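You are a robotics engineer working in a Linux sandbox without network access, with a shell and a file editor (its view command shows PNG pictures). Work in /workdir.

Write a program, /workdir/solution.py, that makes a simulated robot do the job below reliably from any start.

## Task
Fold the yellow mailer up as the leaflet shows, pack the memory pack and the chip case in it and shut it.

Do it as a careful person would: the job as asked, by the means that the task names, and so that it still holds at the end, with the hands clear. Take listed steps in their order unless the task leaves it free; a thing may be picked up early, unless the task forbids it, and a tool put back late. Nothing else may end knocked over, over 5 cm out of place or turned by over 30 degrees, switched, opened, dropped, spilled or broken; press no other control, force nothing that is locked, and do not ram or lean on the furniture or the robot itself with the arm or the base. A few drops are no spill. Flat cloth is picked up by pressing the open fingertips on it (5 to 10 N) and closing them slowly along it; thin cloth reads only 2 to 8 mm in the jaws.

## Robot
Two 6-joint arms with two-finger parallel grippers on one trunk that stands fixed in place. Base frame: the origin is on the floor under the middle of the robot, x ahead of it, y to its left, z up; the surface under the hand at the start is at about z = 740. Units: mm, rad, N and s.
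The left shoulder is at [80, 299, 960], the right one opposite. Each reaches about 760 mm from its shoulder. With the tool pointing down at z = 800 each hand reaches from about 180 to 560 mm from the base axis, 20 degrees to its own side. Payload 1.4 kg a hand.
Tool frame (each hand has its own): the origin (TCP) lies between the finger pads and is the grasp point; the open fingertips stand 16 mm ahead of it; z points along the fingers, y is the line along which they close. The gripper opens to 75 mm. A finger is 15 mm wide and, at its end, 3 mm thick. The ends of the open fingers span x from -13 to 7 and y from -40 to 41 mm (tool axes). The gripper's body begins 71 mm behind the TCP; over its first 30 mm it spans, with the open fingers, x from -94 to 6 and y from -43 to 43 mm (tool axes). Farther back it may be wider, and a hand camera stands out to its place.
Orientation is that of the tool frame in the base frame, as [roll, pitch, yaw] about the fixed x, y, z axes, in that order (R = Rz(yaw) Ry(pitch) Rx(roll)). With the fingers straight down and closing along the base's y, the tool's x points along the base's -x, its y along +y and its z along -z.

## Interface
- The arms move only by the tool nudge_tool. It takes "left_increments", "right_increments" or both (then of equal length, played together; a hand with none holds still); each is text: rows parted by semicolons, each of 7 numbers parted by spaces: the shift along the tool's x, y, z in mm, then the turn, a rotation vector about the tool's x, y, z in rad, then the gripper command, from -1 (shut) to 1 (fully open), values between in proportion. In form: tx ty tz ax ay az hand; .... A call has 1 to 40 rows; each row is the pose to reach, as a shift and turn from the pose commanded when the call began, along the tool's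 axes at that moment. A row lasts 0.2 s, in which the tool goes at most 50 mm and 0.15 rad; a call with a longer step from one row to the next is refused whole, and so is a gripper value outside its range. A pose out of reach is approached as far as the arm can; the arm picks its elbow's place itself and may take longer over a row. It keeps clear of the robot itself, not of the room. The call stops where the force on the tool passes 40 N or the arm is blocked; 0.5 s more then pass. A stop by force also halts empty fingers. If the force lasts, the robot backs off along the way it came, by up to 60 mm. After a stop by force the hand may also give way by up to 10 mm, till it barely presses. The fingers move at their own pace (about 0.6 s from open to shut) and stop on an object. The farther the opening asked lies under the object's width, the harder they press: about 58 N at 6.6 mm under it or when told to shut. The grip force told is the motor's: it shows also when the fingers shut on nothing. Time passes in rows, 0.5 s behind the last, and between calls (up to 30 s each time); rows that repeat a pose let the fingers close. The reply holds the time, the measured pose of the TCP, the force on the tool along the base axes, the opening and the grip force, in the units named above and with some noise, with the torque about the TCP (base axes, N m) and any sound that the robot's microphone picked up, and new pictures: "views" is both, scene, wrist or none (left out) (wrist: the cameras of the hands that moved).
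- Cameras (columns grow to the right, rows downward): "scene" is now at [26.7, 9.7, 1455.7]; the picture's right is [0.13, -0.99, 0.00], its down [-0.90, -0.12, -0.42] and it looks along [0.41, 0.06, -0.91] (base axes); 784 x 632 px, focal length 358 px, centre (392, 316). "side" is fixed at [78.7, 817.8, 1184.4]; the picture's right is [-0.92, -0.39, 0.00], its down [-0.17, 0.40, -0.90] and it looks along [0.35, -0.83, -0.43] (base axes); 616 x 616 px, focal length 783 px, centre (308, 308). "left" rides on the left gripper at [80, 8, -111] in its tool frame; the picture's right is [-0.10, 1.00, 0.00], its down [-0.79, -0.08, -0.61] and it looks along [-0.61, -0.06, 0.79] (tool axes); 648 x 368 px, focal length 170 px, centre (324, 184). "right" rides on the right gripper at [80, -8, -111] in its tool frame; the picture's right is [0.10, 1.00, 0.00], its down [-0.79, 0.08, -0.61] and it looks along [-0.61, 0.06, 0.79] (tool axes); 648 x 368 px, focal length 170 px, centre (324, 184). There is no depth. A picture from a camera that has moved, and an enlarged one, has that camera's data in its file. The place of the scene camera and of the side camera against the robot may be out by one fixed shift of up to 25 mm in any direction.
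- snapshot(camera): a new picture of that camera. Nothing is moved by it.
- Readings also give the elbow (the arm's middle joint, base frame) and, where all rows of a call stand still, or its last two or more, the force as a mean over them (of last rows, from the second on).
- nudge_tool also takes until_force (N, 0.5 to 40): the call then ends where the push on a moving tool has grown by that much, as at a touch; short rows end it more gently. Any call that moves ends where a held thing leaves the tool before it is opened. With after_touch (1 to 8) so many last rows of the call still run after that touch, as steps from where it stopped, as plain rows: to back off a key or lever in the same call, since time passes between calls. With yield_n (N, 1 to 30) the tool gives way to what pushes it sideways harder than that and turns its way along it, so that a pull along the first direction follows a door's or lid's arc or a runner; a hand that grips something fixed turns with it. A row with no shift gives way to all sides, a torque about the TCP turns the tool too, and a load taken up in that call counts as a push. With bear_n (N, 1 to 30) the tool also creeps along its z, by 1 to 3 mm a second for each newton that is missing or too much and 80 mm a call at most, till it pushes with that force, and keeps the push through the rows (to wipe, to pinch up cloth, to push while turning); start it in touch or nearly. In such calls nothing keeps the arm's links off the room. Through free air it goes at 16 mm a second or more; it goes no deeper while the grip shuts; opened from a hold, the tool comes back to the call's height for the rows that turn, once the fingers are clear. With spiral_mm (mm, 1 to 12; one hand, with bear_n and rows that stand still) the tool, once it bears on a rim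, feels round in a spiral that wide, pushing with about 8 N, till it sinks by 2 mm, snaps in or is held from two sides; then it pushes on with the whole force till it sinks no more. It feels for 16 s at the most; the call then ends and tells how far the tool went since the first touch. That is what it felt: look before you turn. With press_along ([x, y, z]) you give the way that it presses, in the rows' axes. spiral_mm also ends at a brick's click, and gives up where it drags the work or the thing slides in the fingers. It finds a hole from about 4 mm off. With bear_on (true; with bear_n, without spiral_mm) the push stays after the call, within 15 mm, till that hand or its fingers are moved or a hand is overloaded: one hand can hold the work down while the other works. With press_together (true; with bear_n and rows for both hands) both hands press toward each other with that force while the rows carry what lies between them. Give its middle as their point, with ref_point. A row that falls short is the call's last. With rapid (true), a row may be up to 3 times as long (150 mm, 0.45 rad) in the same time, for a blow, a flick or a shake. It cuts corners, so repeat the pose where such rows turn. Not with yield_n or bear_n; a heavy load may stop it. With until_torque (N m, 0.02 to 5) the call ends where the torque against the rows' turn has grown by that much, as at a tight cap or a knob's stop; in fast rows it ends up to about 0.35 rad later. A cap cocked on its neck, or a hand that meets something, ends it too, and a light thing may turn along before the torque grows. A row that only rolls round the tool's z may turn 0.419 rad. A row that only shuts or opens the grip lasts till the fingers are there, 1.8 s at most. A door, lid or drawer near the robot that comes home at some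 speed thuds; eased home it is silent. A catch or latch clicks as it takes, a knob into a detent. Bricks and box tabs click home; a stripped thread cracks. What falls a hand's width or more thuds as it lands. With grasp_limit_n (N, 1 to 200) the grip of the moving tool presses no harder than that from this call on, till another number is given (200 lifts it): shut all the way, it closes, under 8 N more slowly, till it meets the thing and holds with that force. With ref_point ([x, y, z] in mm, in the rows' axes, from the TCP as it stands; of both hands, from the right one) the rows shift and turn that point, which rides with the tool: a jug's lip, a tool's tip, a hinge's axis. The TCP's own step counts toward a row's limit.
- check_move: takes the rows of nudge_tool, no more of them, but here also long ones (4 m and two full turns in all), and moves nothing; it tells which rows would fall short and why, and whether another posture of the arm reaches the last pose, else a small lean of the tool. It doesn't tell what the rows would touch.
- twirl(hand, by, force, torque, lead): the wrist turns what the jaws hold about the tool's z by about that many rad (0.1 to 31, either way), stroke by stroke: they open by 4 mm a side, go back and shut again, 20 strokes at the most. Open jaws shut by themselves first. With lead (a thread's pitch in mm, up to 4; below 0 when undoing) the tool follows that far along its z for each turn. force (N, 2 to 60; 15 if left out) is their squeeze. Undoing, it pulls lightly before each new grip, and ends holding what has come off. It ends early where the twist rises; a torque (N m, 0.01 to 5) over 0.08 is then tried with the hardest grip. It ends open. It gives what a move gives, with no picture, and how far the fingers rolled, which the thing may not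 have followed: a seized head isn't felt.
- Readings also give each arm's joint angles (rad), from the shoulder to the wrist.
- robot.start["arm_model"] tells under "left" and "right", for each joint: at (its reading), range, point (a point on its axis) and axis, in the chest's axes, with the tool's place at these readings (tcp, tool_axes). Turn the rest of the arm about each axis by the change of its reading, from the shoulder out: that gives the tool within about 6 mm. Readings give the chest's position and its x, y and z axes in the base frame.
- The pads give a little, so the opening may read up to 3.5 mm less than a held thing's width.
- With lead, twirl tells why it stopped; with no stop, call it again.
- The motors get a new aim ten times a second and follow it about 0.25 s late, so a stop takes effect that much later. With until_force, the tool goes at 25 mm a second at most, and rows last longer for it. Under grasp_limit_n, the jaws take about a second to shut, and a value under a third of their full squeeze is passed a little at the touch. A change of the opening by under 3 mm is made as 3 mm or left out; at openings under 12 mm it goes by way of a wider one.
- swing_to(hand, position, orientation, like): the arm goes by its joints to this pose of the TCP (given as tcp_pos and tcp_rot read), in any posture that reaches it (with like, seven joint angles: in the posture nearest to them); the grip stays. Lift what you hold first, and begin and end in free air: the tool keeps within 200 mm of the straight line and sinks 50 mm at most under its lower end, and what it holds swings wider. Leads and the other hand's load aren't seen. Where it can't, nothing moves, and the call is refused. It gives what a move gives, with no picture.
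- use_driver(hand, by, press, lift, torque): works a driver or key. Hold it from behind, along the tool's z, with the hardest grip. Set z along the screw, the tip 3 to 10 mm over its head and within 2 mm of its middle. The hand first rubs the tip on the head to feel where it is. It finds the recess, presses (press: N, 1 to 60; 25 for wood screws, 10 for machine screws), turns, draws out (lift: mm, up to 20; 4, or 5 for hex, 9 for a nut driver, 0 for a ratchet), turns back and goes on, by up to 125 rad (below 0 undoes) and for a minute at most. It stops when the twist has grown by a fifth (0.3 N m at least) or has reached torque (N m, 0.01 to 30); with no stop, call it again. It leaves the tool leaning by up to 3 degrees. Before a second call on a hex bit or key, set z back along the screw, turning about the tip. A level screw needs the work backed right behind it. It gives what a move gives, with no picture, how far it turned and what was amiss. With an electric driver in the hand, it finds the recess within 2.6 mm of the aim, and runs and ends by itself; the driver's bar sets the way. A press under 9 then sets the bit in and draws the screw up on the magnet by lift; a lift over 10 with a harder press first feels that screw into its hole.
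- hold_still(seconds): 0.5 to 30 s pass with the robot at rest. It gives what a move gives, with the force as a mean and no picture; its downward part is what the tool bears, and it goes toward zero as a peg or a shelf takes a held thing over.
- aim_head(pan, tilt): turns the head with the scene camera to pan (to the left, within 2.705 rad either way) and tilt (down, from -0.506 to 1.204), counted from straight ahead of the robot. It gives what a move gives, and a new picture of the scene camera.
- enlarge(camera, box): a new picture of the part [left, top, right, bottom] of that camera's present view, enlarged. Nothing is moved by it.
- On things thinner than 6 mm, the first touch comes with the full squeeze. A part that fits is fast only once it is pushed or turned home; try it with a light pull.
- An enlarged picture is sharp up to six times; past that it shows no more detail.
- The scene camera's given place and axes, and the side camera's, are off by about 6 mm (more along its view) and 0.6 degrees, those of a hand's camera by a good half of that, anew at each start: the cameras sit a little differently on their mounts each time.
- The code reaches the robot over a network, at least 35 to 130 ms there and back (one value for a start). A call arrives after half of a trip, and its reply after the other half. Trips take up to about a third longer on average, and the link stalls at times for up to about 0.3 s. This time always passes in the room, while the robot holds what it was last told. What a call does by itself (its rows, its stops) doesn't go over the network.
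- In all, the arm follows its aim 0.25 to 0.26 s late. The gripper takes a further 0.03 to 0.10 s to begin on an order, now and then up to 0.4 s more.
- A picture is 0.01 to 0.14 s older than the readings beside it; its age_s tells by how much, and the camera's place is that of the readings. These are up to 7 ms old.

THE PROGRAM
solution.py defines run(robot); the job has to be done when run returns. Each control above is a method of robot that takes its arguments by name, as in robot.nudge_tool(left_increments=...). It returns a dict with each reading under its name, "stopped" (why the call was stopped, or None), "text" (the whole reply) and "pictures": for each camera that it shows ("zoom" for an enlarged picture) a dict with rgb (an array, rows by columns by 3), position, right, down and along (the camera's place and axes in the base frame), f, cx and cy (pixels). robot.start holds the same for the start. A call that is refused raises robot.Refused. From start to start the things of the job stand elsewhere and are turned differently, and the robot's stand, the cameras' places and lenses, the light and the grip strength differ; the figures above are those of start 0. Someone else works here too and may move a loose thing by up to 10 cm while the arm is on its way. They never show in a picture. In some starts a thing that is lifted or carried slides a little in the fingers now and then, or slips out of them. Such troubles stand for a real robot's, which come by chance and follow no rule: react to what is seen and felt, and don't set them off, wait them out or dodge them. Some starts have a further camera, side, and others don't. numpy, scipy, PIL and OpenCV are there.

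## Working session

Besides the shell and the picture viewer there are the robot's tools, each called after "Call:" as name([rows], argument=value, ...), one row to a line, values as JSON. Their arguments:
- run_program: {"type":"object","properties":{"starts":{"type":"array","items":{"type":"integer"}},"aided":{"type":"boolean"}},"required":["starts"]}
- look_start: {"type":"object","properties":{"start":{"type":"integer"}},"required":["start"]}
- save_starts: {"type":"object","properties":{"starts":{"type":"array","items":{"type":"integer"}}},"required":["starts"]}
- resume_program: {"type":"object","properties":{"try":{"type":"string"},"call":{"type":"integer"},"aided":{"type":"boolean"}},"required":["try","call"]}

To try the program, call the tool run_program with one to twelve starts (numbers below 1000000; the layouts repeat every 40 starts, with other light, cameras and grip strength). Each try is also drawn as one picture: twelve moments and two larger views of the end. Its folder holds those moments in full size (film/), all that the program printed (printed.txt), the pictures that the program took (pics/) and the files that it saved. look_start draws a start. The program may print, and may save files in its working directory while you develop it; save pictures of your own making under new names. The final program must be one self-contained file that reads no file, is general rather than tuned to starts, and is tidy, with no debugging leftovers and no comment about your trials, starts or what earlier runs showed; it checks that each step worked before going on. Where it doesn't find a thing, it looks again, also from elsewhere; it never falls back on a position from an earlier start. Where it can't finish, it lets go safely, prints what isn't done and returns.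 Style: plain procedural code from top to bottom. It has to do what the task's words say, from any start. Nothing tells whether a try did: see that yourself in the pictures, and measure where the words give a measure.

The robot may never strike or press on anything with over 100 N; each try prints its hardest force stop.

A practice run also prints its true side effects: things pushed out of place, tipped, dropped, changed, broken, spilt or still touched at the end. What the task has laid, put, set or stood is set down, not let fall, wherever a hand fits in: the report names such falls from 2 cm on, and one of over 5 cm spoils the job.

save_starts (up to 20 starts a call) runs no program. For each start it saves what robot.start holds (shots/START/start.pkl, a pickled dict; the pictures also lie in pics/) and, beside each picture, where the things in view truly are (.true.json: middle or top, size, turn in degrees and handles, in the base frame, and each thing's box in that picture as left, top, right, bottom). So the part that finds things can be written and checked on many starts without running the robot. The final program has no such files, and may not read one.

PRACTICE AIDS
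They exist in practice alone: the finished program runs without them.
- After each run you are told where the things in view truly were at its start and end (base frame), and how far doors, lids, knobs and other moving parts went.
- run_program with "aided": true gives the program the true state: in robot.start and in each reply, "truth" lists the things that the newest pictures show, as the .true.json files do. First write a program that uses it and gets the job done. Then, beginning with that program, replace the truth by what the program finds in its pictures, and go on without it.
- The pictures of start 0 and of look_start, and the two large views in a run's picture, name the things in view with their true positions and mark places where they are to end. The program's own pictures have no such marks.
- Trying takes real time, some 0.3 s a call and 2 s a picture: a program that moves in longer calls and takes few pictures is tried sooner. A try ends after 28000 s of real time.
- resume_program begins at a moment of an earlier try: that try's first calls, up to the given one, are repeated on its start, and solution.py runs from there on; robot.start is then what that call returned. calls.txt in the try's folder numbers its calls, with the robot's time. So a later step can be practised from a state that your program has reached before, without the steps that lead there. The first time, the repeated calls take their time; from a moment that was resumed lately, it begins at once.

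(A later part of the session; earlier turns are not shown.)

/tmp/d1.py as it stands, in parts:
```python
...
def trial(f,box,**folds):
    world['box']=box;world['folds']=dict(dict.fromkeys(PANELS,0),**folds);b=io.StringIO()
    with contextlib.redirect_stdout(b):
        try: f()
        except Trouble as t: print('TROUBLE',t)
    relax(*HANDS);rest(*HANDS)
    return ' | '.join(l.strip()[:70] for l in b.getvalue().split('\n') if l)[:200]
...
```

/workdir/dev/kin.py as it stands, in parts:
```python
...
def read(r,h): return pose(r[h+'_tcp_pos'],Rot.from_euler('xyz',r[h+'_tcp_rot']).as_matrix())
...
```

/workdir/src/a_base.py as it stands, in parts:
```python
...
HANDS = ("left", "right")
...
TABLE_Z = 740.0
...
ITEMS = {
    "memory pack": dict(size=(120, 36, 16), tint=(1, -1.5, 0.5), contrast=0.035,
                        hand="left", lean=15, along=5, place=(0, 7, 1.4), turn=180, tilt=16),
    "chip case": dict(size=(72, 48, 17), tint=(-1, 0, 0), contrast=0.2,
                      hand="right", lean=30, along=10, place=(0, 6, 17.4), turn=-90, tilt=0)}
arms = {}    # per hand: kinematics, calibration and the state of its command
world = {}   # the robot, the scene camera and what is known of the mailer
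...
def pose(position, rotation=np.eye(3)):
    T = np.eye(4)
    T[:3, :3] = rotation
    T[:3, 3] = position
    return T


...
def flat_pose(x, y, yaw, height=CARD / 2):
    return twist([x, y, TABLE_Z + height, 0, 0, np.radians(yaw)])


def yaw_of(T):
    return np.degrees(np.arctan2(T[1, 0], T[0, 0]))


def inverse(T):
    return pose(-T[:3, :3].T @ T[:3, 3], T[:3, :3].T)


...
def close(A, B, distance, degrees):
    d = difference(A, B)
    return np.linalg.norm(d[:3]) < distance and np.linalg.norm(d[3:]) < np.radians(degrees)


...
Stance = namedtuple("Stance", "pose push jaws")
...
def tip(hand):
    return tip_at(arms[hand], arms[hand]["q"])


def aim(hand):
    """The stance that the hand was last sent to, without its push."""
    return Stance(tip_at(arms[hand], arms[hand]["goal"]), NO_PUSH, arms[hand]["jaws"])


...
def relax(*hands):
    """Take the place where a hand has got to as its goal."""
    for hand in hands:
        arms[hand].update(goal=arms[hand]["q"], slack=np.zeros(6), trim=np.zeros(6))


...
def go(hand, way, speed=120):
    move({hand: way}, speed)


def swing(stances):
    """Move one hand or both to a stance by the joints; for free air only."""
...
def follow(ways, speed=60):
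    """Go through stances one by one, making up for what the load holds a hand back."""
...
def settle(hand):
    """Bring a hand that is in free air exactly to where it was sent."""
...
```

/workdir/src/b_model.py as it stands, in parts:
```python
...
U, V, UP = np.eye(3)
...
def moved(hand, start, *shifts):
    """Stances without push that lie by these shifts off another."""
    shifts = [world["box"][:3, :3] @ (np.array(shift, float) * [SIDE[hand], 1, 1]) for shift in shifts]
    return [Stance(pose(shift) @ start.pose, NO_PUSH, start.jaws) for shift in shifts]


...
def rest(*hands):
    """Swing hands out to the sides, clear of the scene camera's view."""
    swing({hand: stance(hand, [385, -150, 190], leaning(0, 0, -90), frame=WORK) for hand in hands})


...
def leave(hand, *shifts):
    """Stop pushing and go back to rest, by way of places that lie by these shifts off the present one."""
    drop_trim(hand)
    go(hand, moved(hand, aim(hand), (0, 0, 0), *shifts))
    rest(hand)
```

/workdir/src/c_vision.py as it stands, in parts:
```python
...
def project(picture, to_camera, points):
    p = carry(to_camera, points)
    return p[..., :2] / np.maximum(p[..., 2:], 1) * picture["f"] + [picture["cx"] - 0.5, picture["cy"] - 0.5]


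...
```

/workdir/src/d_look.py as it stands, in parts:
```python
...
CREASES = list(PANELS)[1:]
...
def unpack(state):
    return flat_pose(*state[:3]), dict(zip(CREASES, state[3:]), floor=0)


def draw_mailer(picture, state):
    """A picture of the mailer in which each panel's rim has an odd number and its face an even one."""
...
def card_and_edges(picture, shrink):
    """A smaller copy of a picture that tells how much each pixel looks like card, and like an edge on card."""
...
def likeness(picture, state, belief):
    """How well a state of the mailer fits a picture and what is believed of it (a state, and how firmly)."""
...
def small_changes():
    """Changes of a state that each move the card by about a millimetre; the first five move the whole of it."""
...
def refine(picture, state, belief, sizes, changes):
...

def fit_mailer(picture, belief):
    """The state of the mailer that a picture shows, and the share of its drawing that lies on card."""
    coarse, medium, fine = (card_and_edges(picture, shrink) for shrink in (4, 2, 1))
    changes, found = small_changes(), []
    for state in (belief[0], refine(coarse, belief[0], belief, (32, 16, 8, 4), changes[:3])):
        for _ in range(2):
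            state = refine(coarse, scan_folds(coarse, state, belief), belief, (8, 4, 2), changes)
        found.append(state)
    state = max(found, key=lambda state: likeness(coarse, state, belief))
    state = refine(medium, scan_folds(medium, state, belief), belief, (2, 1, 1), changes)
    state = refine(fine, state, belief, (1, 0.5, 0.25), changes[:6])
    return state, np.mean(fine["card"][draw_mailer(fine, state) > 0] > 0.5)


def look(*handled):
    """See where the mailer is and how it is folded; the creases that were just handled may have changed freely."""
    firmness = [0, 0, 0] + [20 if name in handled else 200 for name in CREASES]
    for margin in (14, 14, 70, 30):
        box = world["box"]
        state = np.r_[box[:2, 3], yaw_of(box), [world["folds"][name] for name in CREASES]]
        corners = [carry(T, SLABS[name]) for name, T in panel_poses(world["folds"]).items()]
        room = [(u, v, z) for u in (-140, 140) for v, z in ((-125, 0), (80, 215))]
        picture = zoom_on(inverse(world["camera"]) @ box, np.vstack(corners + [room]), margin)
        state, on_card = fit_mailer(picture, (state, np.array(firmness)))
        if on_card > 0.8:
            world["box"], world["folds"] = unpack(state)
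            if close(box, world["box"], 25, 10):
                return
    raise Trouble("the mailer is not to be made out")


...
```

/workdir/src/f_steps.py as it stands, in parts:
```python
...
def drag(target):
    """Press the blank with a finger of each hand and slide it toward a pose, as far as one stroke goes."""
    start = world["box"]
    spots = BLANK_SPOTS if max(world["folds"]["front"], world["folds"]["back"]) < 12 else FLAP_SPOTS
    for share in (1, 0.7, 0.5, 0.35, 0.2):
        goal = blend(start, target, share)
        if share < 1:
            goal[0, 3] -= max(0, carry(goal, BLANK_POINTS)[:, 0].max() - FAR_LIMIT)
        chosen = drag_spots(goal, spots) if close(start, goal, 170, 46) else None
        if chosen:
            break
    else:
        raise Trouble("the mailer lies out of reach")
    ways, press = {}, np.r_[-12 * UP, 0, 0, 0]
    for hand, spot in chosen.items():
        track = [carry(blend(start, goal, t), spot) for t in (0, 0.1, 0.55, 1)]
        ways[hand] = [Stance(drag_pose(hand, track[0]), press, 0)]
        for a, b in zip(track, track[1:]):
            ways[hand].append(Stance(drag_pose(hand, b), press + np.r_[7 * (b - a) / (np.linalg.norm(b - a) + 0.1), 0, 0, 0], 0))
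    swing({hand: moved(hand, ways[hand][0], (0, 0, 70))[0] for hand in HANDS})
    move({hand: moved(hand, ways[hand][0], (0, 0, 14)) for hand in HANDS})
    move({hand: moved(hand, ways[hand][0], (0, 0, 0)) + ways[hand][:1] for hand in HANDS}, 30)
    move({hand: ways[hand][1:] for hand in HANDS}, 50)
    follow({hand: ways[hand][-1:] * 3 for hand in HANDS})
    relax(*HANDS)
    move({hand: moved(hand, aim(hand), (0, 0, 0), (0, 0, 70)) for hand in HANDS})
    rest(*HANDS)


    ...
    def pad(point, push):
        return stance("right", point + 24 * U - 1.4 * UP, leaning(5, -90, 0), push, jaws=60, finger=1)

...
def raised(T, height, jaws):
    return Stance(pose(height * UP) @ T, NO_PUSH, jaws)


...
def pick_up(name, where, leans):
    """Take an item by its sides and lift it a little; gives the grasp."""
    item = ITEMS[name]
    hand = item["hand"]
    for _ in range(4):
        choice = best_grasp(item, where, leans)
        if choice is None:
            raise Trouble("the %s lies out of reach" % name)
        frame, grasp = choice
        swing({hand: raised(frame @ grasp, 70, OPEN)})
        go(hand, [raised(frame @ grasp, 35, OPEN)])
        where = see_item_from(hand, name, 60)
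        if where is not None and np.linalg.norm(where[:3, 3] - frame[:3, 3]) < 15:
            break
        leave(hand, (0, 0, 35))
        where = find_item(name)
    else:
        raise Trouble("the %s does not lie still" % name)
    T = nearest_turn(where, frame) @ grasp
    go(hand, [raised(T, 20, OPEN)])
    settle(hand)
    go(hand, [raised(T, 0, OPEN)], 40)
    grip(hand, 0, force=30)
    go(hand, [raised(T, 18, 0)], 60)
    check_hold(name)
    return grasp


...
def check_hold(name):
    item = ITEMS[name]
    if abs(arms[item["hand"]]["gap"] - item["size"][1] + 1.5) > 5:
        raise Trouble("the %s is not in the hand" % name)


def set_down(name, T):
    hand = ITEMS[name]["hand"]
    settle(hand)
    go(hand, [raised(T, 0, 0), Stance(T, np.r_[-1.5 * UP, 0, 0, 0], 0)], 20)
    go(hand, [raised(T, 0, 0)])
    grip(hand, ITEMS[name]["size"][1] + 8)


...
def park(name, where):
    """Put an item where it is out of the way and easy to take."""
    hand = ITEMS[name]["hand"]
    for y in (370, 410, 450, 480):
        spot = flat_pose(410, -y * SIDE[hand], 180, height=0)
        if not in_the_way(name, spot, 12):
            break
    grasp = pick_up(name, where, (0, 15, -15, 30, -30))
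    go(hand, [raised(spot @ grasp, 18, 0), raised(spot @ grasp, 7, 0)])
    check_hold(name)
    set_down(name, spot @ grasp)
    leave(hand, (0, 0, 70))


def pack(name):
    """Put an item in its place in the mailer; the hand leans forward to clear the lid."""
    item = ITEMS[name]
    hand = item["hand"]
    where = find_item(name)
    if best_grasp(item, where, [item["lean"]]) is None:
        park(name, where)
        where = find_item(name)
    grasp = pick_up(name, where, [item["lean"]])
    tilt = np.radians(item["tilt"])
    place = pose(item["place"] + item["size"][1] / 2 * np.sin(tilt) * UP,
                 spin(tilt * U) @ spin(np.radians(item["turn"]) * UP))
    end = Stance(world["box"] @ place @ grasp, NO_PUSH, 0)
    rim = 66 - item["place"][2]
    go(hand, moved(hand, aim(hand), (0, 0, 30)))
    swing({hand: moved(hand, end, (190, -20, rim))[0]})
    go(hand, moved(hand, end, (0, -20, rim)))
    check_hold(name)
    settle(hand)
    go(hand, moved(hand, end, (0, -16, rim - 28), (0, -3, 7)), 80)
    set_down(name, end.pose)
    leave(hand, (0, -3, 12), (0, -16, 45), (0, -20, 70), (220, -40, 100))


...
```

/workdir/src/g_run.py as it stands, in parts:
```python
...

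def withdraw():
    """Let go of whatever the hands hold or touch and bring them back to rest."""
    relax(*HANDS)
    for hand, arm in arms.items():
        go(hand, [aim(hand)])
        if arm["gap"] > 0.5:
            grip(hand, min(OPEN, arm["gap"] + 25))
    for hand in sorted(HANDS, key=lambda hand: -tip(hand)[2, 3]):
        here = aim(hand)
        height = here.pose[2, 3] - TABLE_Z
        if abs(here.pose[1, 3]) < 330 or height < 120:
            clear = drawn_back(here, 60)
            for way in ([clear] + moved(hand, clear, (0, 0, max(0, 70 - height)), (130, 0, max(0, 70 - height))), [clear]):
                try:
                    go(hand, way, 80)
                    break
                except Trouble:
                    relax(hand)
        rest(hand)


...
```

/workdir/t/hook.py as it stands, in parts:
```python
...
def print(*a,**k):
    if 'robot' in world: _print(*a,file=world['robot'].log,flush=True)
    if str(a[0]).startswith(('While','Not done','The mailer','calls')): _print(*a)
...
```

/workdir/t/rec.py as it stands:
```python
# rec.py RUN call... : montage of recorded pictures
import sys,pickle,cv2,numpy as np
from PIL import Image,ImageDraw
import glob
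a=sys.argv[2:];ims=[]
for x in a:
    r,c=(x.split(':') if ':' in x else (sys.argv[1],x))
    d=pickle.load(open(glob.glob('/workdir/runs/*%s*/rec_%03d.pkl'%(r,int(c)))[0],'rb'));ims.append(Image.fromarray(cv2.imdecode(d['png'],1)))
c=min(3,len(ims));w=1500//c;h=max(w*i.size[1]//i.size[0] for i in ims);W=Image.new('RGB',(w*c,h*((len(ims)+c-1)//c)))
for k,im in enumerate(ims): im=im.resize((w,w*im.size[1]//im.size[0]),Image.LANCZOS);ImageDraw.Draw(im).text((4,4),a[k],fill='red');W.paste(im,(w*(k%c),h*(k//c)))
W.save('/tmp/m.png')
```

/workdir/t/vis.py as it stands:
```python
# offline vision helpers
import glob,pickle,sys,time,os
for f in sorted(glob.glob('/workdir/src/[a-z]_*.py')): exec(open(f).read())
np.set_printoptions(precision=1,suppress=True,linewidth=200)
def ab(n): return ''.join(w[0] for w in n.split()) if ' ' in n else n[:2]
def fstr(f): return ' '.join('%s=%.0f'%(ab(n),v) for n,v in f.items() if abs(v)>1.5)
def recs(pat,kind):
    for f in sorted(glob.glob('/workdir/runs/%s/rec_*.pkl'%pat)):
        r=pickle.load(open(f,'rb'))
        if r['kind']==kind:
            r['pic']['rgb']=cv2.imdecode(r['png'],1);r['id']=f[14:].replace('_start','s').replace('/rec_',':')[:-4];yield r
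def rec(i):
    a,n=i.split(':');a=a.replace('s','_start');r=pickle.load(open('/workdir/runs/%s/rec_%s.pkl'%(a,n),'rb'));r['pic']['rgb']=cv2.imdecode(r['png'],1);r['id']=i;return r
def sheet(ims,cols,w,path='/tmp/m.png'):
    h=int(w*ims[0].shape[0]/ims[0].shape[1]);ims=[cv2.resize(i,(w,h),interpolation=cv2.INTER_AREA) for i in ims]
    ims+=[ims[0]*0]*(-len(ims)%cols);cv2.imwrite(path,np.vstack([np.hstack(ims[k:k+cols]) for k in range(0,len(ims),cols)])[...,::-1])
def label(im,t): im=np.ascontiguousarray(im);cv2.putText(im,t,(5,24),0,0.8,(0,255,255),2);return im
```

```bash
cd /workdir && ls runs | tail -14; ls t; python3 t/lg.py 112_start65 | cut -c1-220 | head -50; python3 t/lg.py 112_start74 | cut -c1-220 | tail -32
```

```text
110_start18
111_start18
112_start40
112_start41
112_start42
112_start51
112_start65
112_start66
112_start73
112_start74
112_start75
112_start77
112_start78
112_start79
build.sh
cal.py
dry.py
fr.py
hook.py
it.py
lg.py
lk.py
mont.py
rec.py
sh.py
tr.py
vis.py
watch.py
== 112_start65
blank [332.5 -13.7] -88 t2w [-6.7 22.5]
L23 find calibrate arms: [333 -13] -88 
 hold memory pack 35.6 [-5. -1.9 2.6] tilt 1
 hold memory pack 35.6 [-7. 0.3 2.6] tilt 1
L48 put memory pack aside: [340 -39] -88 
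L63 slide to middle: [356 -0] -52 fr=37 ba=9 li=-2 lfe=13 lw=33 lo=29 rfe=8 ro=48 ERR -10,-19,-1.1 fr:0 lfe:0 lw:0 lo:0 ro:-0
While trying to slide the mailer to the middle: the mailer lies out of reach.
L70 slide to middle: [355 -0] -52 ERR -11,-19,-0.9 fr:0 lfe:0 lw:0 lo:0 ro:-0
While trying to slide the mailer to the middle: the mailer lies out of reach.
L77 slide to middle: [356 -0] -52 ERR -10,-18,-0.9 fr:0 lfe:0 lw:0 lo:0 ro:-0
While trying to slide the mailer to the middle: the mailer lies out of reach.
L84 slide to middle: [356 -0] -52 ERR -10,-18,-0.9 fr:0 lfe:0 lw:0 lo:0 ro:-0
While trying to slide the mailer to the middle: the mailer lies out of reach.
L91 slide to middle: [356 -0] -52 ERR -10,-18,-0.9 fr:0 lfe:0 lw:0 lo:0 ro:-0
While trying to slide the mailer to the middle: the mailer lies out of reach.
L98 slide to middle: [356 -0] -52 ERR -10,-18,-0.9 fr:0 lfe:0 lw:0 lo:0 ro:-0
While trying to slide the mailer to the middle: the mailer lies out of reach.
L105 slide to middle: [356 -0] -52 ERR -10,-18,-0.9 fr:0 lfe:0 lw:0 lo:0 ro:-0
While trying to slide the mailer to the middle: the mailer lies out of reach.
L112 slide to middle: [356 -0] -52 ERR -10,-18,-0.9 fr:0 lfe:0 lw:0 lo:0 ro:-0
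While trying to slide the mailer to the middle: the mailer lies out of reach.
L119 slide to middle: [356 -0] -52 ERR -10,-18,-0.9 fr:0 lfe:0 lw:0 lo:0 ro:-0
While trying to slide the mailer to the middle: the mailer lies out of reach.
L126 slide to middle: [356 -0] -52 ERR -10,-18,-0.9 fr:0 lfe:0 lw:0 lo:0 ro:-0
While trying to slide the mailer to the middle: the mailer lies out of reach.
L133 slide to middle: [356 -0] -52 ERR -10,-18,-0.9 fr:0 lfe:0 lw:0 lo:0 ro:-0
While trying to slide the mailer to the middle: the mailer lies out of reach.
L140 slide to middle: [356 -0] -52 ERR -10,-18,-0.9 fr:0 lfe:0 lw:0 lo:0 ro:-0
While trying to slide the mailer to the middle: the mailer lies out of reach.
L147 slide to middle: [356 -0] -52 ERR -10,-18,-0.9 fr:0 lfe:0 lw:0 lo:0 ro:-0
While trying to slide the mailer to the middle: the mailer lies out of reach.
L154 slide to middle: [356 -0] -52 ERR -10,-18,-0.9 fr:0 lfe:0 lw:0 lo:0 ro:-0
While trying to slide the mailer to the middle: the mailer lies out of reach.
L161 slide to middle: [356 -0] -52 ERR -10,-18,-0.9 fr:0 lfe:0 lw:0 lo:0 ro:-0
While trying to slide the mailer to the middle: the mailer lies out of reach.
L168 slide to middle: [356 -0] -52 ERR -10,-18,-0.9 fr:0 lfe:0 lw:0 lo:0 ro:-0
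While trying to slide the mailer to the middle: the mailer lies out of reach.
L175 slide to middle: [356 -0] -52 ERR -10,-18,-0.9 fr:0 lfe:0 lw:0 lo:0 ro:-0
Not done: could not slide the mailer to the middle, nor what comes after it: 9 tries did not do it.
L181 fold left ears: [380 -1] -89 lfe=94 lbe=92 
L197 set back wall upright: [380 -1] -89 fr=83 ba=88 
L206 lift side flaps: [381 -1] -89 lt=18 rt=9 ri=10 
 click roll_wall
L242 roll left side wall: [383 -0] -89 fr=86 ba=91 rw=-4 lt=14 tu=-4 lw=-2 lo=90 ERR lt:79 li:100
L278 roll left side wall: [384 0] -89 lt=91 li=89 
L290 press side wall home: [383 1] -89 ba=89 rw=0 tu=-2 
 click roll_wall
L325 roll right side wall: [384 1] -89 fr=88 rt=92 ri=88 ro=90 
L337 press side wall home: [384 0] -89 
 hold memory pack 35.3 [-3.4 -1.4 5. ] tilt 0
 hold memory pack 35.3 [-4.8 -0.9 2.8] tilt 16
L369 pack memory pack: [383 0] -88 
 packed memory pack 45 c0.27 [3. 8.3] 91 err [-0.8 0.7]
 hold chip case 47.5 [-4.5 2.3 9.4] tilt 0
 hold chip case 46.9 [1.8 -1.8 17. ] tilt 22
 call 397 ['set_down', 'settle'] ['stopped in row 2 (right hand): the arm was blocked (hand on something outside); the commanded pose is now the measured one']
While trying to pack the chip case: the arms were stopped (stopped in row 2 (right hand): the arm was blocked (hand on something outside); the commanded pose is now the m
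L405 pack chip case: [462 150 ] -89 fr=7 ba=75 lfe=84 lbe=23 rbe=0 rw=74 ri=0 tu=0 lw=41 ERR -1,56,0.1 fr:89 ba:90 li:-0 lbe:89 lw:-1
 hold chip case 47.2 [-6.8 -0.8 9.8] tilt 0
 hold chip case 47.2 [-9.6 -4.7 8.7] tilt 1
While trying to pack the chip case: the right hand cannot reach [456. 150. 771.].
L435 pack chip case: [440 186 ] -66 fr=88 ba=59 lbe=82 rbe=84 rw=24 rt=7 ERR 2,1,0.0 ba:90 li:-1 lw:-1 rt:88
 packed chip case 45 c0.78 [37.4 3.5] 3 err [0.4 -0.5]
L466 fold right wing: [381 2] -88 rw=86 ERR lw:-1 rt:87 ri:92
While trying to fold the left wing: the wing was missed.
L490 fold left wing: [382 -0] -89 lw=24 ERR lw:-1 rt:87 ri:92
While trying to fold the left wing: the wing was missed.
L514 fold left wing: [381 -0] -90 ERR lw:-1 rt:87 ri:92
While trying to fold the left wing: the wing was missed.
L534 fold left wing: [382 0] -90 ba=63 ERR lw:-1 rt:87 ri:92
Not done: could not fold the left wing, nor what comes after it: 3 tries did not do it.
```

```bash
cd /workdir && cat t/lk.py; python3 t/rec.py 112_start74 405 435 466 534 112_start65:63 112_start65:48; du -sh runs; ls runs/*/rec_*.pkl | wc -l
```

```text
# lk.py PATTERN [stride] : look() offline against truth
exec(open('/workdir/t/vis.py').read())
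from multiprocessing import Pool
cv2.setNumThreads(1)
def pack_(b,f): return np.r_[b[:2,3],yaw_of(b),[f[n] for n in CREASES]]
def setup(r):
    world['camera']=r['camera'];world['packed']={};d=r['doing']
    if 'chip case' in d and 'pack the' in d or 'wing' in d or 'tuck' in d or 'shut' in d: world['packed']['memory pack']=twist([0,9,1.4,0,0,0])
    if 'wing' in d or 'tuck' in d or 'shut' in d: world['packed']['chip case']=twist([0,6,17.4,0,0,1.57])
def one(i):
    r=rec(i);setup(r);t=time.time()
    f=dict(r['folds'])
    for h in HANDS:
        if f[h+' top']>70 and f[h+' outer']<30: f[h+' outer']=90
    pf=dict(r['prev'][1])
    for h in HANDS:
        if pf[h+' top']>70 and pf[h+' outer']<30: pf[h+' outer']=90
    T=pack_(r['box'],f);b=pack_(r['prev'][0],pf)+SH
    d=r['doing'];side=[h for h in HANDS if h in d]
    K=dict(raise_=['ear'],ears=['ear'],flaps=['outer','top','inner'],roll=['outer','top','inner'],wing=['wing'],tuck=['tuck'],shut=['tuck','lid'])
    t_=[n for n in CREASES if n in('front','back') and any(w in d for w in('wall','ears')) or n=='lid' and any(w in d for w in('wing','tuck')) or any(k.strip('_') in d and n.split()[-1] in v and(not side or side[0] in n) for k,v in K.items())]
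    b=(b,np.r_[0,0,0,[P['lo'] if n in t_ else P['hi'] for n in CREASES]])
    s,q=fit_mailer(r['pic'],b);fine=card_and_edges(r['pic'],2)
    return i,s,T,q,time.time()-t,likeness(fine,s,b)-likeness(fine,T,b)
def overlay(i,s):
    r=rec(i);setup(r);p=card_and_edges(r['pic'],1);n=draw_mailer(p,s);im=r['pic']['rgb'].copy()
    e=np.zeros(n.shape,bool);e[1:]|=n[1:]!=n[:-1];e[:,1:]|=n[:,1:]!=n[:,:-1];im[e]=(0,80,255);return label(im,i)
SH=np.r_[eval(os.environ.get('SH','[0,0,0]')),np.zeros(16)]
P.update(eval(os.environ.get('P','{}')))
if __name__=='__main__':
    ids=[r['id'] for p in sys.argv[1].split(',') for r in recs(p,'look')][::int(sys.argv[2]) if len(sys.argv)>2 else 1]
    R=Pool(2).map(one,ids,1);pickle.dump(R,open('/tmp/lk.pkl','wb'))
    E=np.array([s-T for _,s,T,*_ in R]);names=['x','y','yaw']+[ab(n) for n in CREASES]
    lim=np.array([3,2.5,1.2]+[dict(front=4,back=4,lid=5,tuck=8,ear=10,wing=8,outer=8,top=16,inner=16)[n.split()[-1]] for n in CREASES]);nb=0
    for (i,s,T,q,t,dl),e in zip(R,E):
        if T[CREASES.index('right back ear')+3]==0: e[CREASES.index('right back ear')+3]=0
        if np.any(np.abs(e)>lim):
            nb+=1
            if nb<25: print(i,'q%.2f dl%d'%(q,dl),' '.join('%s=%.0f/%.0f'%(n,a,b) for n,a,b,l in zip(names,s,T,lim) if abs(a-b)>l))
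    print(len(R),'bad',nb,'time %.1f'%np.mean([r[4] for r in R]),'minq %.2f'%min(r[3] for r in R));print(' '.join('%s %.1f/%.1f'%(n,m,s) for n,m,s in zip(names,np.median(E,0),np.percentile(np.abs(E),90,axis=0))))
7.2G	runs
1874
```

View /tmp/m.png

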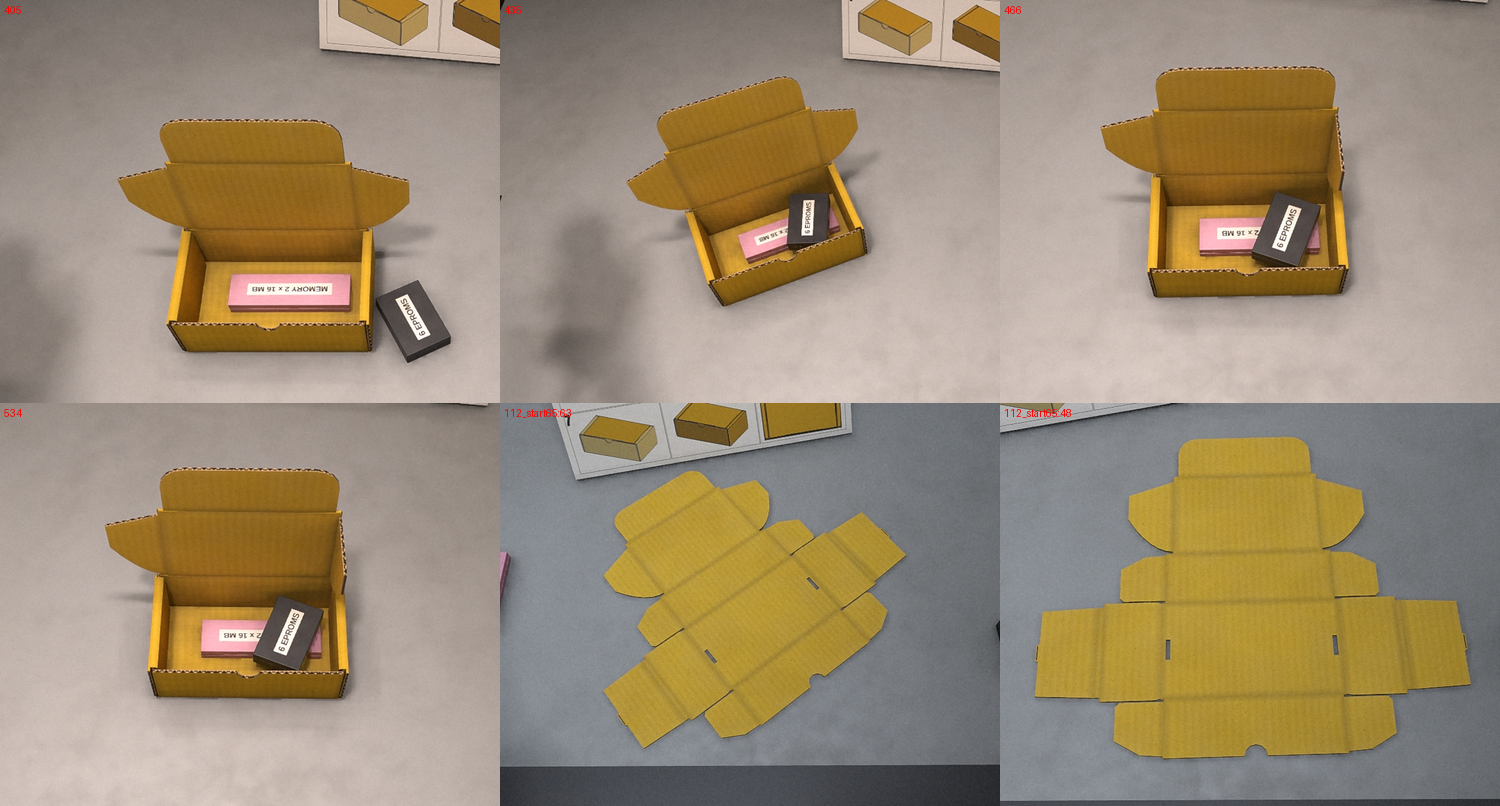

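```bash
cd /workdir && python3 - <<'E'
p='src/d_look.py';s=open(p).read()
s=s.replace('''def fit_mailer(picture, belief):
    """The state of the mailer that a picture shows, and the share of its drawing that lies on card."""
    coarse, medium, fine = (card_and_edges(picture, shrink) for shrink in (4, 2, 1))
    changes, found = small_changes(), []
    for state in (belief[0], refine(coarse, belief[0], belief, (32, 16, 8, 4), changes[:3])):
''','''def scan_places(picture, belief):
    """Try the mailer, folded as it is believed to be, all over the picture and at many turns."""
    reach = min(picture["face"].shape) // 3
    padded = np.pad(picture["face"], reach).astype(np.float32)
    spot = project(picture, inverse(world["camera"]), [*belief[0][:2], TABLE_Z + 50] + np.eye(3))
    pixels_per_mm, trials = (spot[:2] - spot[2]).T, []
    for turn in range(-48, 49, 8):
        state = belief[0].copy()
        state[2] += turn
        shape = (draw_mailer(picture, state) > 0).astype(np.float32)
        best = cv2.minMaxLoc(cv2.matchTemplate(padded, shape, cv2.TM_CCORR))[3]
        state[:2] += np.linalg.solve(pixels_per_mm, np.array(best) - reach)
        trials.append(refine(picture, state, belief, (8, 4), small_changes()[:3]))
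    return max(trials, key=lambda trial: likeness(picture, trial, belief))


def fit_mailer(picture, belief):
    """The state of the mailer that a picture shows, and the share of its drawing that lies on card."""
    coarse, medium, fine = (card_and_edges(picture, shrink) for shrink in (4, 2, 1))
    changes, found = small_changes(), []
    for state in (belief[0], scan_places(coarse, belief)):
''')
s=s.replace('''    spot = project(picture, inverse(world["camera"]), [*belief[0][:2], TABLE_Z + 50] + np.eye(3))
''','''    spot = project(picture, inverse(world["camera"]), [*belief[0][:2], TABLE_Z + 50] + np.diag([1, 1, 0]))
''')
s=s.replace('''            world["box"], world["folds"] = unpack(state)
            if close(box, world["box"], 25, 10):
                return
''','''            world["box"], folds = unpack(state)
            if close(box, world["box"], 25, 10):
                world["folds"] = folds
                return
''')
open(p,'w').write(s)
p='src/f_steps.py';s=open(p).read()
s=s.replace('''    follow({hand: ways[hand][-1:] * 3 for hand in HANDS})
    relax(*HANDS)
''','''    follow({hand: ways[hand][-1:] * 3 for hand in HANDS})
    world["box"] = goal
    relax(*HANDS)
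''')
open(p,'w').write(s)
E
cat > t/lk2.py <<'E'
# lk2.py PATTERN stride AMP : fit_mailer offline, belief displaced by up to AMP (0..1) x (100 mm, 40 deg)
exec(open('/workdir/t/vis.py').read())
from multiprocessing import Pool
import zlib
cv2.setNumThreads(1)
def pack_(b,f): return np.r_[b[:2,3],yaw_of(b),[f[n] for n in CREASES]]
AMP=float(sys.argv[3])
def one(i):
    r=rec(i);world['camera']=r['camera'];world['packed']=r['packed'];t=time.time()
    T=pack_(*r['seen']);b=pack_(r['seen'][0] if AMP else r['prev'][0],r['prev'][1])
    g=np.random.default_rng(zlib.crc32(i.encode()));a=g.uniform(0,6.3)
    b[:3]+=AMP*np.r_[100*np.cos(a),100*np.sin(a),g.uniform(-40,40)]
    F=np.r_[0,0,0,[20 if n in r['handled'] else 200 for n in CREASES]];n=0
    for n in range(4):
        s,q=fit_mailer(r['pic'],(b,F))
        if q>0.8:
            ok=close(flat_pose(*s[:3]),flat_pose(*b[:3]),25,10);b=np.r_[s[:3],b[3:]]
            if ok: break
        else: break
    fine=card_and_edges(r['pic'],2)
    return i,s,T,q,(time.time()-t)/(n+1),likeness(fine,s,(b,F))-likeness(fine,T,(b,F)),r['doing'],n
if __name__=='__main__':
    ids=[r['id'] for p in sys.argv[1].split(',') for r in recs(p,'look') if 'seen' in r and not(r['id'].startswith('112s65') and int(r['id'][-3:])>63) and not(r['id'].startswith('112s74') and int(r['id'][-3:])>405)][::int(sys.argv[2])]
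    R=Pool(2).map(one,ids,1);pickle.dump(R,open('/tmp/lk.pkl','wb'))
    names=['x','y','yaw']+[ab(n) if n!='lid' else 'lid' for n in CREASES]
    lim=np.array([3,2.5,1.2]+[dict(front=5,back=5,lid=6,tuck=10,ear=14,wing=9,outer=8,top=20,inner=20)[n.split()[-1]] for n in CREASES]);nb=0
    for i,s,T,q,t,dl,d,n in R:
        if np.any(np.abs(s-T)>lim) or q<0.8:
            nb+=1
            if nb<40: print(i,d[:22],'n%d q%.2f dl%d'%(n,q,dl),' '.join('%s=%.0f/%.0f'%(n,a,b) for n,a,b,l in zip(names,s,T,lim) if abs(a-b)>l))
    print(len(R),'differ',nb,'time %.1f'%np.mean([r[4] for r in R]),'minq %.2f'%min(r[3] for r in R))
E
time python3 t/lk2.py '112_*' 2 1
```

```text
112s40:532 shut the lid n0 q0.66 dl-13511 x=328/388 lid=1/88 tu=24/86
112s41:174 raise the front and th n1 q0.99 dl664 lid=4/-4
112s66:212 raise the front and th n1 q0.99 dl-208 lid=-3/4
112s66:553 shut the lid n0 q0.72 dl-9192 x=443/389 fr=8/86 lid=75/87 tu=123/87
112s73:493 fold the tuck flap n1 q0.96 dl-315 lid=0/8
112s74:242 roll the left side wal n1 q0.99 dl750 lt=80/14 li=99/0
112s74:405 pack the chip case n1 q0.99 dl13422 x=408/462 fr=88/7 ba=89/75 lid=2/38 lbe=92/23 lw=-2/41 rbe=92/1 rw=-1/74 ri=88/0
112s75:510 fold the tuck flap n1 q0.97 dl-487 tu=24/34
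112s77:531 fold the tuck flap n1 q0.98 dl-411 tu=24/34
112s79:527 shut the lid n0 q0.61 dl-9172 x=294/384 y=8/4 ba=78/93 lid=19/87 tu=-5/87
124 differ 10 time 4.0 minq 0.61
real	8m13.842s
user	15m59.431s
sys	0m9.030s
```

```bash
cd /workdir && grep -h "While trying" runs/1[01]*/printed.txt runs/09*/printed.txt 2>/dev/null | cut -c1-110 | sed 's/[0-9]\+/N/g' | sort | uniq -c | sort -rn | head -20; grep -h "hold " runs/*/log.txt | awk '{print}' | sed 's/[][]/ /g' | awk '{ if ($NF>18 || $(NF-2)>12 || $(NF-2)=="None") print }' | head -20
python3 - <<'E'
p='/workdir/src/d_look.py';s=open(p).read()
old=s[s.index('    for turn in range(-48, 49, 8):'):s.index('def fit_mailer')]
new='''    for turn in range(-48, 49, 8):
        state = belief[0].copy()
        state[2] += turn
        shape = (draw_mailer(picture, state) > 0).astype(np.float32)
        _, value, _, best = cv2.minMaxLoc(cv2.matchTemplate(padded, shape, cv2.TM_CCORR))
        state[:2] += np.linalg.solve(pixels_per_mm, np.array(best) - reach)
        trials.append((value, state))
    trials.sort(key=lambda trial: -trial[0])
    found = [refine(picture, state, belief, (16, 8, 4), small_changes()[:3]) for _, state in trials[:3]]
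    return max(found, key=lambda state: likeness(picture, state, belief))


'''
s=s.replace(old,new);open(p,'w').write(s)
p='/workdir/src/f_steps.py';s=open(p).read()
s=s.replace('''def set_down(name, T):
    hand = ITEMS[name]["hand"]
    settle(hand)
    go(hand, [raised(T, 0, 0), Stance(T, np.r_[-1.5 * UP, 0, 0, 0], 0)], 20)
''','''def set_down(name, T):
    hand = ITEMS[name]["hand"]
    settle(hand)
    go(hand, [raised(T, 7, 0)], 40)
    go(hand, [raised(T, 0, 0), Stance(T, np.r_[-1.5 * UP, 0, 0, 0], 0)], 20)
''')
s=s.replace('''    go(hand, [raised(spot @ grasp, 18, 0), raised(spot @ grasp, 7, 0)])
''','''    go(hand, [raised(spot @ grasp, 18, 0)])
''')
s=s.replace('''    rim = 66 - item["place"][2]
    go(hand, moved(hand, aim(hand), (0, 0, 30)))
    swing({hand: moved(hand, end, (190, -20, rim))[0]})
    go(hand, moved(hand, end, (0, -20, rim)))
    check_hold(name)
    settle(hand)
    go(hand, moved(hand, end, (0, -16, rim - 28), (0, -3, 7)), 80)
    set_down(name, end.pose)
''','''    clear = 92 - item["place"][2]    # room over the wall for an item that has slid in the fingers
    go(hand, moved(hand, aim(hand), (0, 0, 30)))
    swing({hand: moved(hand, end, (210, -20, clear - 40))[0]})
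    go(hand, moved(hand, end, (180, -20, clear), (0, -16, clear)))
    check_hold(name)
    settle(hand)
    go(hand, moved(hand, end, (0, -12, clear - 50), (0, -10, 22)), 80)
    set_down(name, end.pose)
''')
open(p,'w').write(s)
p='/workdir/src/g_run.py';s=open(p).read()
s=s.replace('''def withdraw():
    """Let go of whatever the hands hold or touch and bring them back to rest."""
    relax(*HANDS)
    for hand, arm in arms.items():
        go(hand, [aim(hand)])
''','''def lower_load(hand):
    """Lower what a hand holds till it rests on something, and holds the hand back."""
    try:
        while aim(hand).pose[2, 3] > max(TABLE_Z + 6, tip(hand)[2, 3] - 5):
            go(hand, [raised(aim(hand).pose, -6, 0)], 40)
    except Trouble:
        relax(hand)


def withdraw():
    """Let go of whatever the hands hold or touch and bring them back to rest."""
    relax(*HANDS)
    for hand, arm in arms.items():
        go(hand, [aim(hand)])
        if arm["jaws"] == 0 and arm["gap"] > 30:
            lower_load(hand)
''')
open(p,'w').write(s)
E
sed -n 1,60p t/dry.py
```

```text
     16 While trying to slide the mailer to the middle: the mailer lies out of reach.
      3 While trying to raise the front and the back wall: the left hand cannot reach [N. N. N.].
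      3 While trying to fold the tuck flap: the right hand cannot reach [N. -N. N.].
      3 While trying to fold the left wing: the wing was missed.
      2 While trying to slide the mailer to the middle: the arms were stopped (stopped in row N (left hand): the force
      2 While trying to roll the right side wall: the wall has sprung open.
      2 While trying to lift the front and the back wall: the left hand cannot reach [N.  -N. N.].
      1 While trying to slide the mailer to the middle: the arms were stopped (stopped in row N (right hand): the for
      1 While trying to slide the mailer to the middle: the arms were stopped (stopped in row N (left hand): the forc
      1 While trying to roll the left side wall: the arms were stopped (stopped in row N (left hand): the force on the
      1 While trying to put the memory pack aside: the memory pack is not in the hand.
      1 While trying to put the chip case aside: the arms were stopped (stopped in row N (right hand): the force on th
      1 While trying to pack the chip case: the right hand cannot reach [N. N. N.].
      1 While trying to pack the chip case: the arms were stopped (stopped in row N (right hand): the arm was blocked 
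  hold memory pack 0.0  -7.6  0.8 21.4 
  hold chip case 47.0  -6.5  2.6 13.5  tilt 8
  hold chip case 47.5  -8.2 -3.3 12.2  tilt 1
  hold chip case 47.5  -13.8  -2.3  12.9  tilt 1
  hold chip case 47.5  -7.2 -1.8 12.1  tilt 1
  hold chip case 46.9   1.8 -1.8 17.   tilt 22
  hold chip case 47.0  -12.4   3.4  12.8  tilt 9
  hold chip case 47.3  -11.1  -0.9  12.8  tilt 1
# dry run of the whole job on the true layouts: reach, arm-arm, base and box clearances
import glob,inspect,json,pickle,sys
for f in sorted(glob.glob('/workdir/src/[a-z]_*.py')): exec(compile(open(f).read(),f.split('/')[-1],'exec'))
np.set_printoptions(precision=1,suppress=True,linewidth=200)
def hand_pts(hand,gapmm):
    s=1 if hand=='left' else -1;S=[]
    for sg in(1,-1):
        for z,x0,th in[(-1.5,-4,3),(-8,-10,3.5),(-16,-19,4.5),(-26,-28,5.5),(-36,-37,8),(-46,-47,12),(-56,-58,15),(-66,-88,18),(-75,-88,19)]:
            for x in np.linspace(x0,5.5-th/2,max(2,int((5-x0)/8)+1)): S.append((x,sg*(gapmm/2+th/2),z,th/2))
    for x in np.linspace(-78,-4,5):
        for y in(-33,-11,11,33): S.append((x,y,-97,12))
    S+=[(-44,0,-125,30),(-44,0,-150,30),(-85,0,-125,14),(88,8*s,-137,18)]+[(x,5*s,-145,7) for x in(0,20,40,60)]
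    return np.array(S,float)
def spheres(hand,q,g):
    a=arms[hand];T=np.eye(4);P=[];A=[]
    for ax,pt,an in zip(a['axes'],a['points'],q-a['at']):
        P.append(carry(T,pt));A.append(T[:3,:3]@ax);T=T@about(pt,ax,an)
    T=T@a['tcp']@TIP
    h=hand_pts(hand,g);S=[(*p,r) for p,r in zip(carry(T,h[:,:3]),h[:,3])]
    W=P[4]-A[4]*((P[4]-P[3])@A[4]);o=unit(P[4]-W)
    S+=[(*(W+o*55),33),(*(W+o*68),28),(*W,32),(*(W+T[:3,2]*30),30),(*P[3],38),(*((P[3]+W)/2),33)]
    S+=[(*(P[3]+(P[2]-P[3])*t+[0,0,35*t]),36) for t in np.linspace(.15,1,7)]
    return np.array(S)
def clr(a,b): return (np.linalg.norm(a[:,None,:3]-b[None,:,:3],axis=2)-a[:,None,3]-b[None,:,3]).min()
def base_clear(s): d=np.maximum(np.c_[s[:,0]-153,s[:,2]-837,795-s[:,2]],0);return (np.linalg.norm(d,axis=1)-s[:,3]).min()
def box_clear(S,folds):
    P=carry(inverse(world['box']),S[:,:3]);out={}
    for name,M in panel_poses(folds).items():
        p=carry(inverse(M),P);poly=np.array(PANELS[name][3],np.float32);near=np.abs(p[:,2])-S[:,3]<14
        if near.any():
            d=np.array([max(0,-cv2.pointPolygonTest(poly,(float(a),float(b)),True)) for a,b in p[near,:2]]);out[name]=(np.hypot(d,p[near,2])-S[near,3]-1.4).min()
    out['table']=(S[:,2]-740-S[:,3]).min();return out
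TIME=[0];OPT=dict(box=True,all=False,wall=-470)
def play(paths,repeats=1,**o):
    count=max(len(p) for p in paths.values());worst=[999,999,9,9];ymin=0;near={};st=[x.function for x in inspect.stack()[:9]]
    f=[x for x in inspect.stack() if x.function not in('play','move','pin','swing','grip','go','follow','rest','approach','leave','pin_flap')][0]
    free=OPT['all'] or any(k in st for k in('swing','leave','approach'))
    for i in range(count):
        for h,p in paths.items():
            a=arms[h];q,push,jw=p[min(i,len(p)-1)];T,J=joint_chain(a,q+a['offsets'])
            a.update(goal=q,q=q,push=push,jaws=jw,gap=max(jw,GAP[0]),command=q+J.T@np.r_[push[:3],push[3:]+np.cross(T[:3,:3]@TIP[:3,3],push[:3])]/STIFFNESS)
            a['Sc']=spheres(h,a['command'],jw);a['S']=spheres(h,q,jw);c=a['command']
            ymin=min(ymin,(a['S'][:,1]-a['S'][:,3]).min())
            worst[1]=min(worst[1],base_clear(a['Sc']));worst[2]=min(worst[2],c[2]);m=np.minimum(c-a['range'][:,0],a['range'][:,1]-c);JW[0]=m.argmin() if m.min()<worst[3] else JW[0];worst[3]=min(worst[3],m.min())
            if OPT['box'] and free and('swing' in st or OPT['all'] or('leave' in st and i>=count/2)or('approach' in st and i<count/2)):
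                for k,d in box_clear(a['S'],world['folds']).items():
                    if d<(12 if 'swing' in st else 4): near[k]=int(min(near.get(k,99),d))
        if all('S' in a for a in arms.values()): worst[0]=min(worst[0],clr(arms['left']['Sc'],arms['right']['Sc']),clr(arms['left']['S'],arms['right']['S'])+8)
    tag='%s:%d %s %s'%(f.function,f.lineno,'/'.join(x for x in st if x in('swing','leave','approach','rest')),'+'.join(h[0] for h in paths))
    if worst[0]<42 or worst[1]<22 or worst[2]<OPT.get('j3',.5) or worst[3]<OPT.get('lim',.06): print('  !',tag,'clr %d base %d j3 %.2f lim %.2f'%tuple(worst),'j%d'%(JW[0]+1))
    if near: print('  near',tag,near)
    if ymin<OPT['wall']: print('  wall',tag,int(ymin))
    TIME[0]+=(count+repeats)*.2+.7
GAP=[2.5];JW=[0]
def _no(*a,**k): pass
look=renew_commands=settle=centre_world=fit_arm=_no
def sight_blank(h): arms[h]['sightings'].append(0)
def wait(s): TIME[0]+=s
def check_hold(n): pass
class Fake: Refused=Trouble
```

```bash
cd /workdir && python3 - <<'E'
p='/workdir/src/f_steps.py';s=open(p).read()
old=s[s.index('    clear = 92 - item'):s.index('    leave(hand, (0, -3, 12), (0, -16, 45)')]
new='''    floor = -item["place"][2]
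    swing({hand: moved(hand, end, (215, -20, floor + 30))[0]})
    check_hold(name)
    # The way over the wall leaves room for an item that has slid in the fingers.
    go(hand, moved(hand, end, (175, -20, floor + 88), (20, -16, floor + 88), (0, -6, floor + 70), (0, -6, 24)))
    check_hold(name)
    set_down(name, end.pose)
'''
s=s.replace(old,new)
s=s.replace('''    go(hand, [raised(T, 18, 0)], 60)
    check_hold(name)
    return grasp''','''    go(hand, [raised(T, 25, 0)], 60)
    check_hold(name)
    return grasp''')
s=s.replace("go(hand, [raised(spot @ grasp, 18, 0)])","go(hand, [raised(spot @ grasp, 22, 0)])")
open(p,'w').write(s)
E
sed -n 60,120p t/dry.py; time python3 t/dry.py "OPT.update(wall=-470,lim=.1);layout(12);get_ready();fold_tray();OPT['all']=True;print('PACK');[pack(n) for n in ITEMS]" 2>&1 | tail -30
```

```text
class Fake: Refused=Trouble
def after(fn,**k):
    "set folds once fn's work is over (when it starts to leave)"
    f=globals()[fn]
    def w(*a):
        global leave
        _l=leave
        def l(*b):
            for n,v in k.items():
                n=n.replace('_',' ')
                for m in([n] if n in PANELS else [h+' '+n for h in(a[:1] or HANDS)]): world['folds'][m]=v
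            _l(*b)
        leave=l
        try: f(*a)
        finally: leave=_l
    globals()[fn]=w
after('start_walls',front=49,back=40);after('overfold_back',back=84);after('overfold_front',front=82);after('fold_front_ear',front_ear=89);after('fold_back_ear',back_ear=89)
after('square_walls',front=87,back=87);after('roll_wall',outer=90,top=90,inner=90,front=89,back=89);after('fold_wing',wing=90);after('fold_tuck',tuck=40,lid=3);after('shut_lid',lid=90,tuck=90)
_pw=press_wall
def press_wall(h): _pw(h);world['clicks']+=1
_lf=lift_flaps
def lift_flaps():
    _lf()
    for h in HANDS: world['folds'].update({h+' outer':6,h+' top':9})
_drag=drag
def drag(target):
    global drag_spots
    _d=drag_spots;G=[]
    def d(goal,s): r=_d(goal,s);G.append((goal,r));return r
    drag_spots=d
    try: _drag(target)
    finally: drag_spots=_d
    world['box']=G[-1][0];print('  drag ->',world['box'][:2,3],'%.0f'%yaw_of(world['box']),[s[:2] for s in G[-1][1].values()],'xmax %d'%carry(world['box'],BLANK_POINTS)[:,0].max())
WHERE={};PACKED=set()
def find_item(n,h=None): return WHERE[n]
def see_item_from(h,n,r): return WHERE[n]
_sd=set_down
def set_down(n,T):
    _sd(n,T)
    if abs(T[1,3])<100: PACKED.add(n)
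    else: WHERE[n]=flat_pose(410,round(T[1,3]/10)*10,180,0);print('  parked',n,T[:2,3])
def is_packed(n): return n in PACKED
def layout(s):
    sys.path.insert(0,'/workdir/dev');import vis0
    T={}
    for f in glob.glob(f'/workdir/shots/{s}/pics/*.true.json'):
        for t in json.load(open(f))['things']: T[t['name']]=t
    r=Fake();r.start=pickle.load(open(f'/workdir/shots/{s}/start.pkl','rb'));set_up_arms(r);PACKED.clear();TIME[0]=0
    world.update(box=vis0.truepose(list(T.values())),camera=np.eye(4),folds=dict.fromkeys(PANELS,0))
    for n in ITEMS: WHERE[n]=flat_pose(*T[n]['centre'][:2],T[n]['yaw'],0)
find_blank=_no
def withdraw(): raise SystemExit('withdraw')
if __name__=='__main__': exec(sys.argv[1])
  ! get_ready:85 swing/rest l+r clr 211 base 119 j3 1.56 lim 0.08 j4
  parked memory pack [405. 370.]
  drag -> [380.   0.] -43 [(-50, 135), (185, 0)] xmax 603
  ! roll_wall:338  l clr 41 base 35 j3 2.24 lim 0.82 j3
  ! roll_wall:338  r clr 41 base 35 j3 2.24 lim 0.82 j3
PACK
  near pick_up:413  l {'table': 3}
  near pick_up:414  l {'table': 3}
  near set_down:437  l {'floor': 1, 'front': 1}
  near pack:483 leave l {'floor': 1, 'front': 1}
  near pick_up:413  r {'table': 3}
  near pick_up:414  r {'table': 3}
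real	0m15.060s
user	0m13.552s
sys	0m1.454s
```

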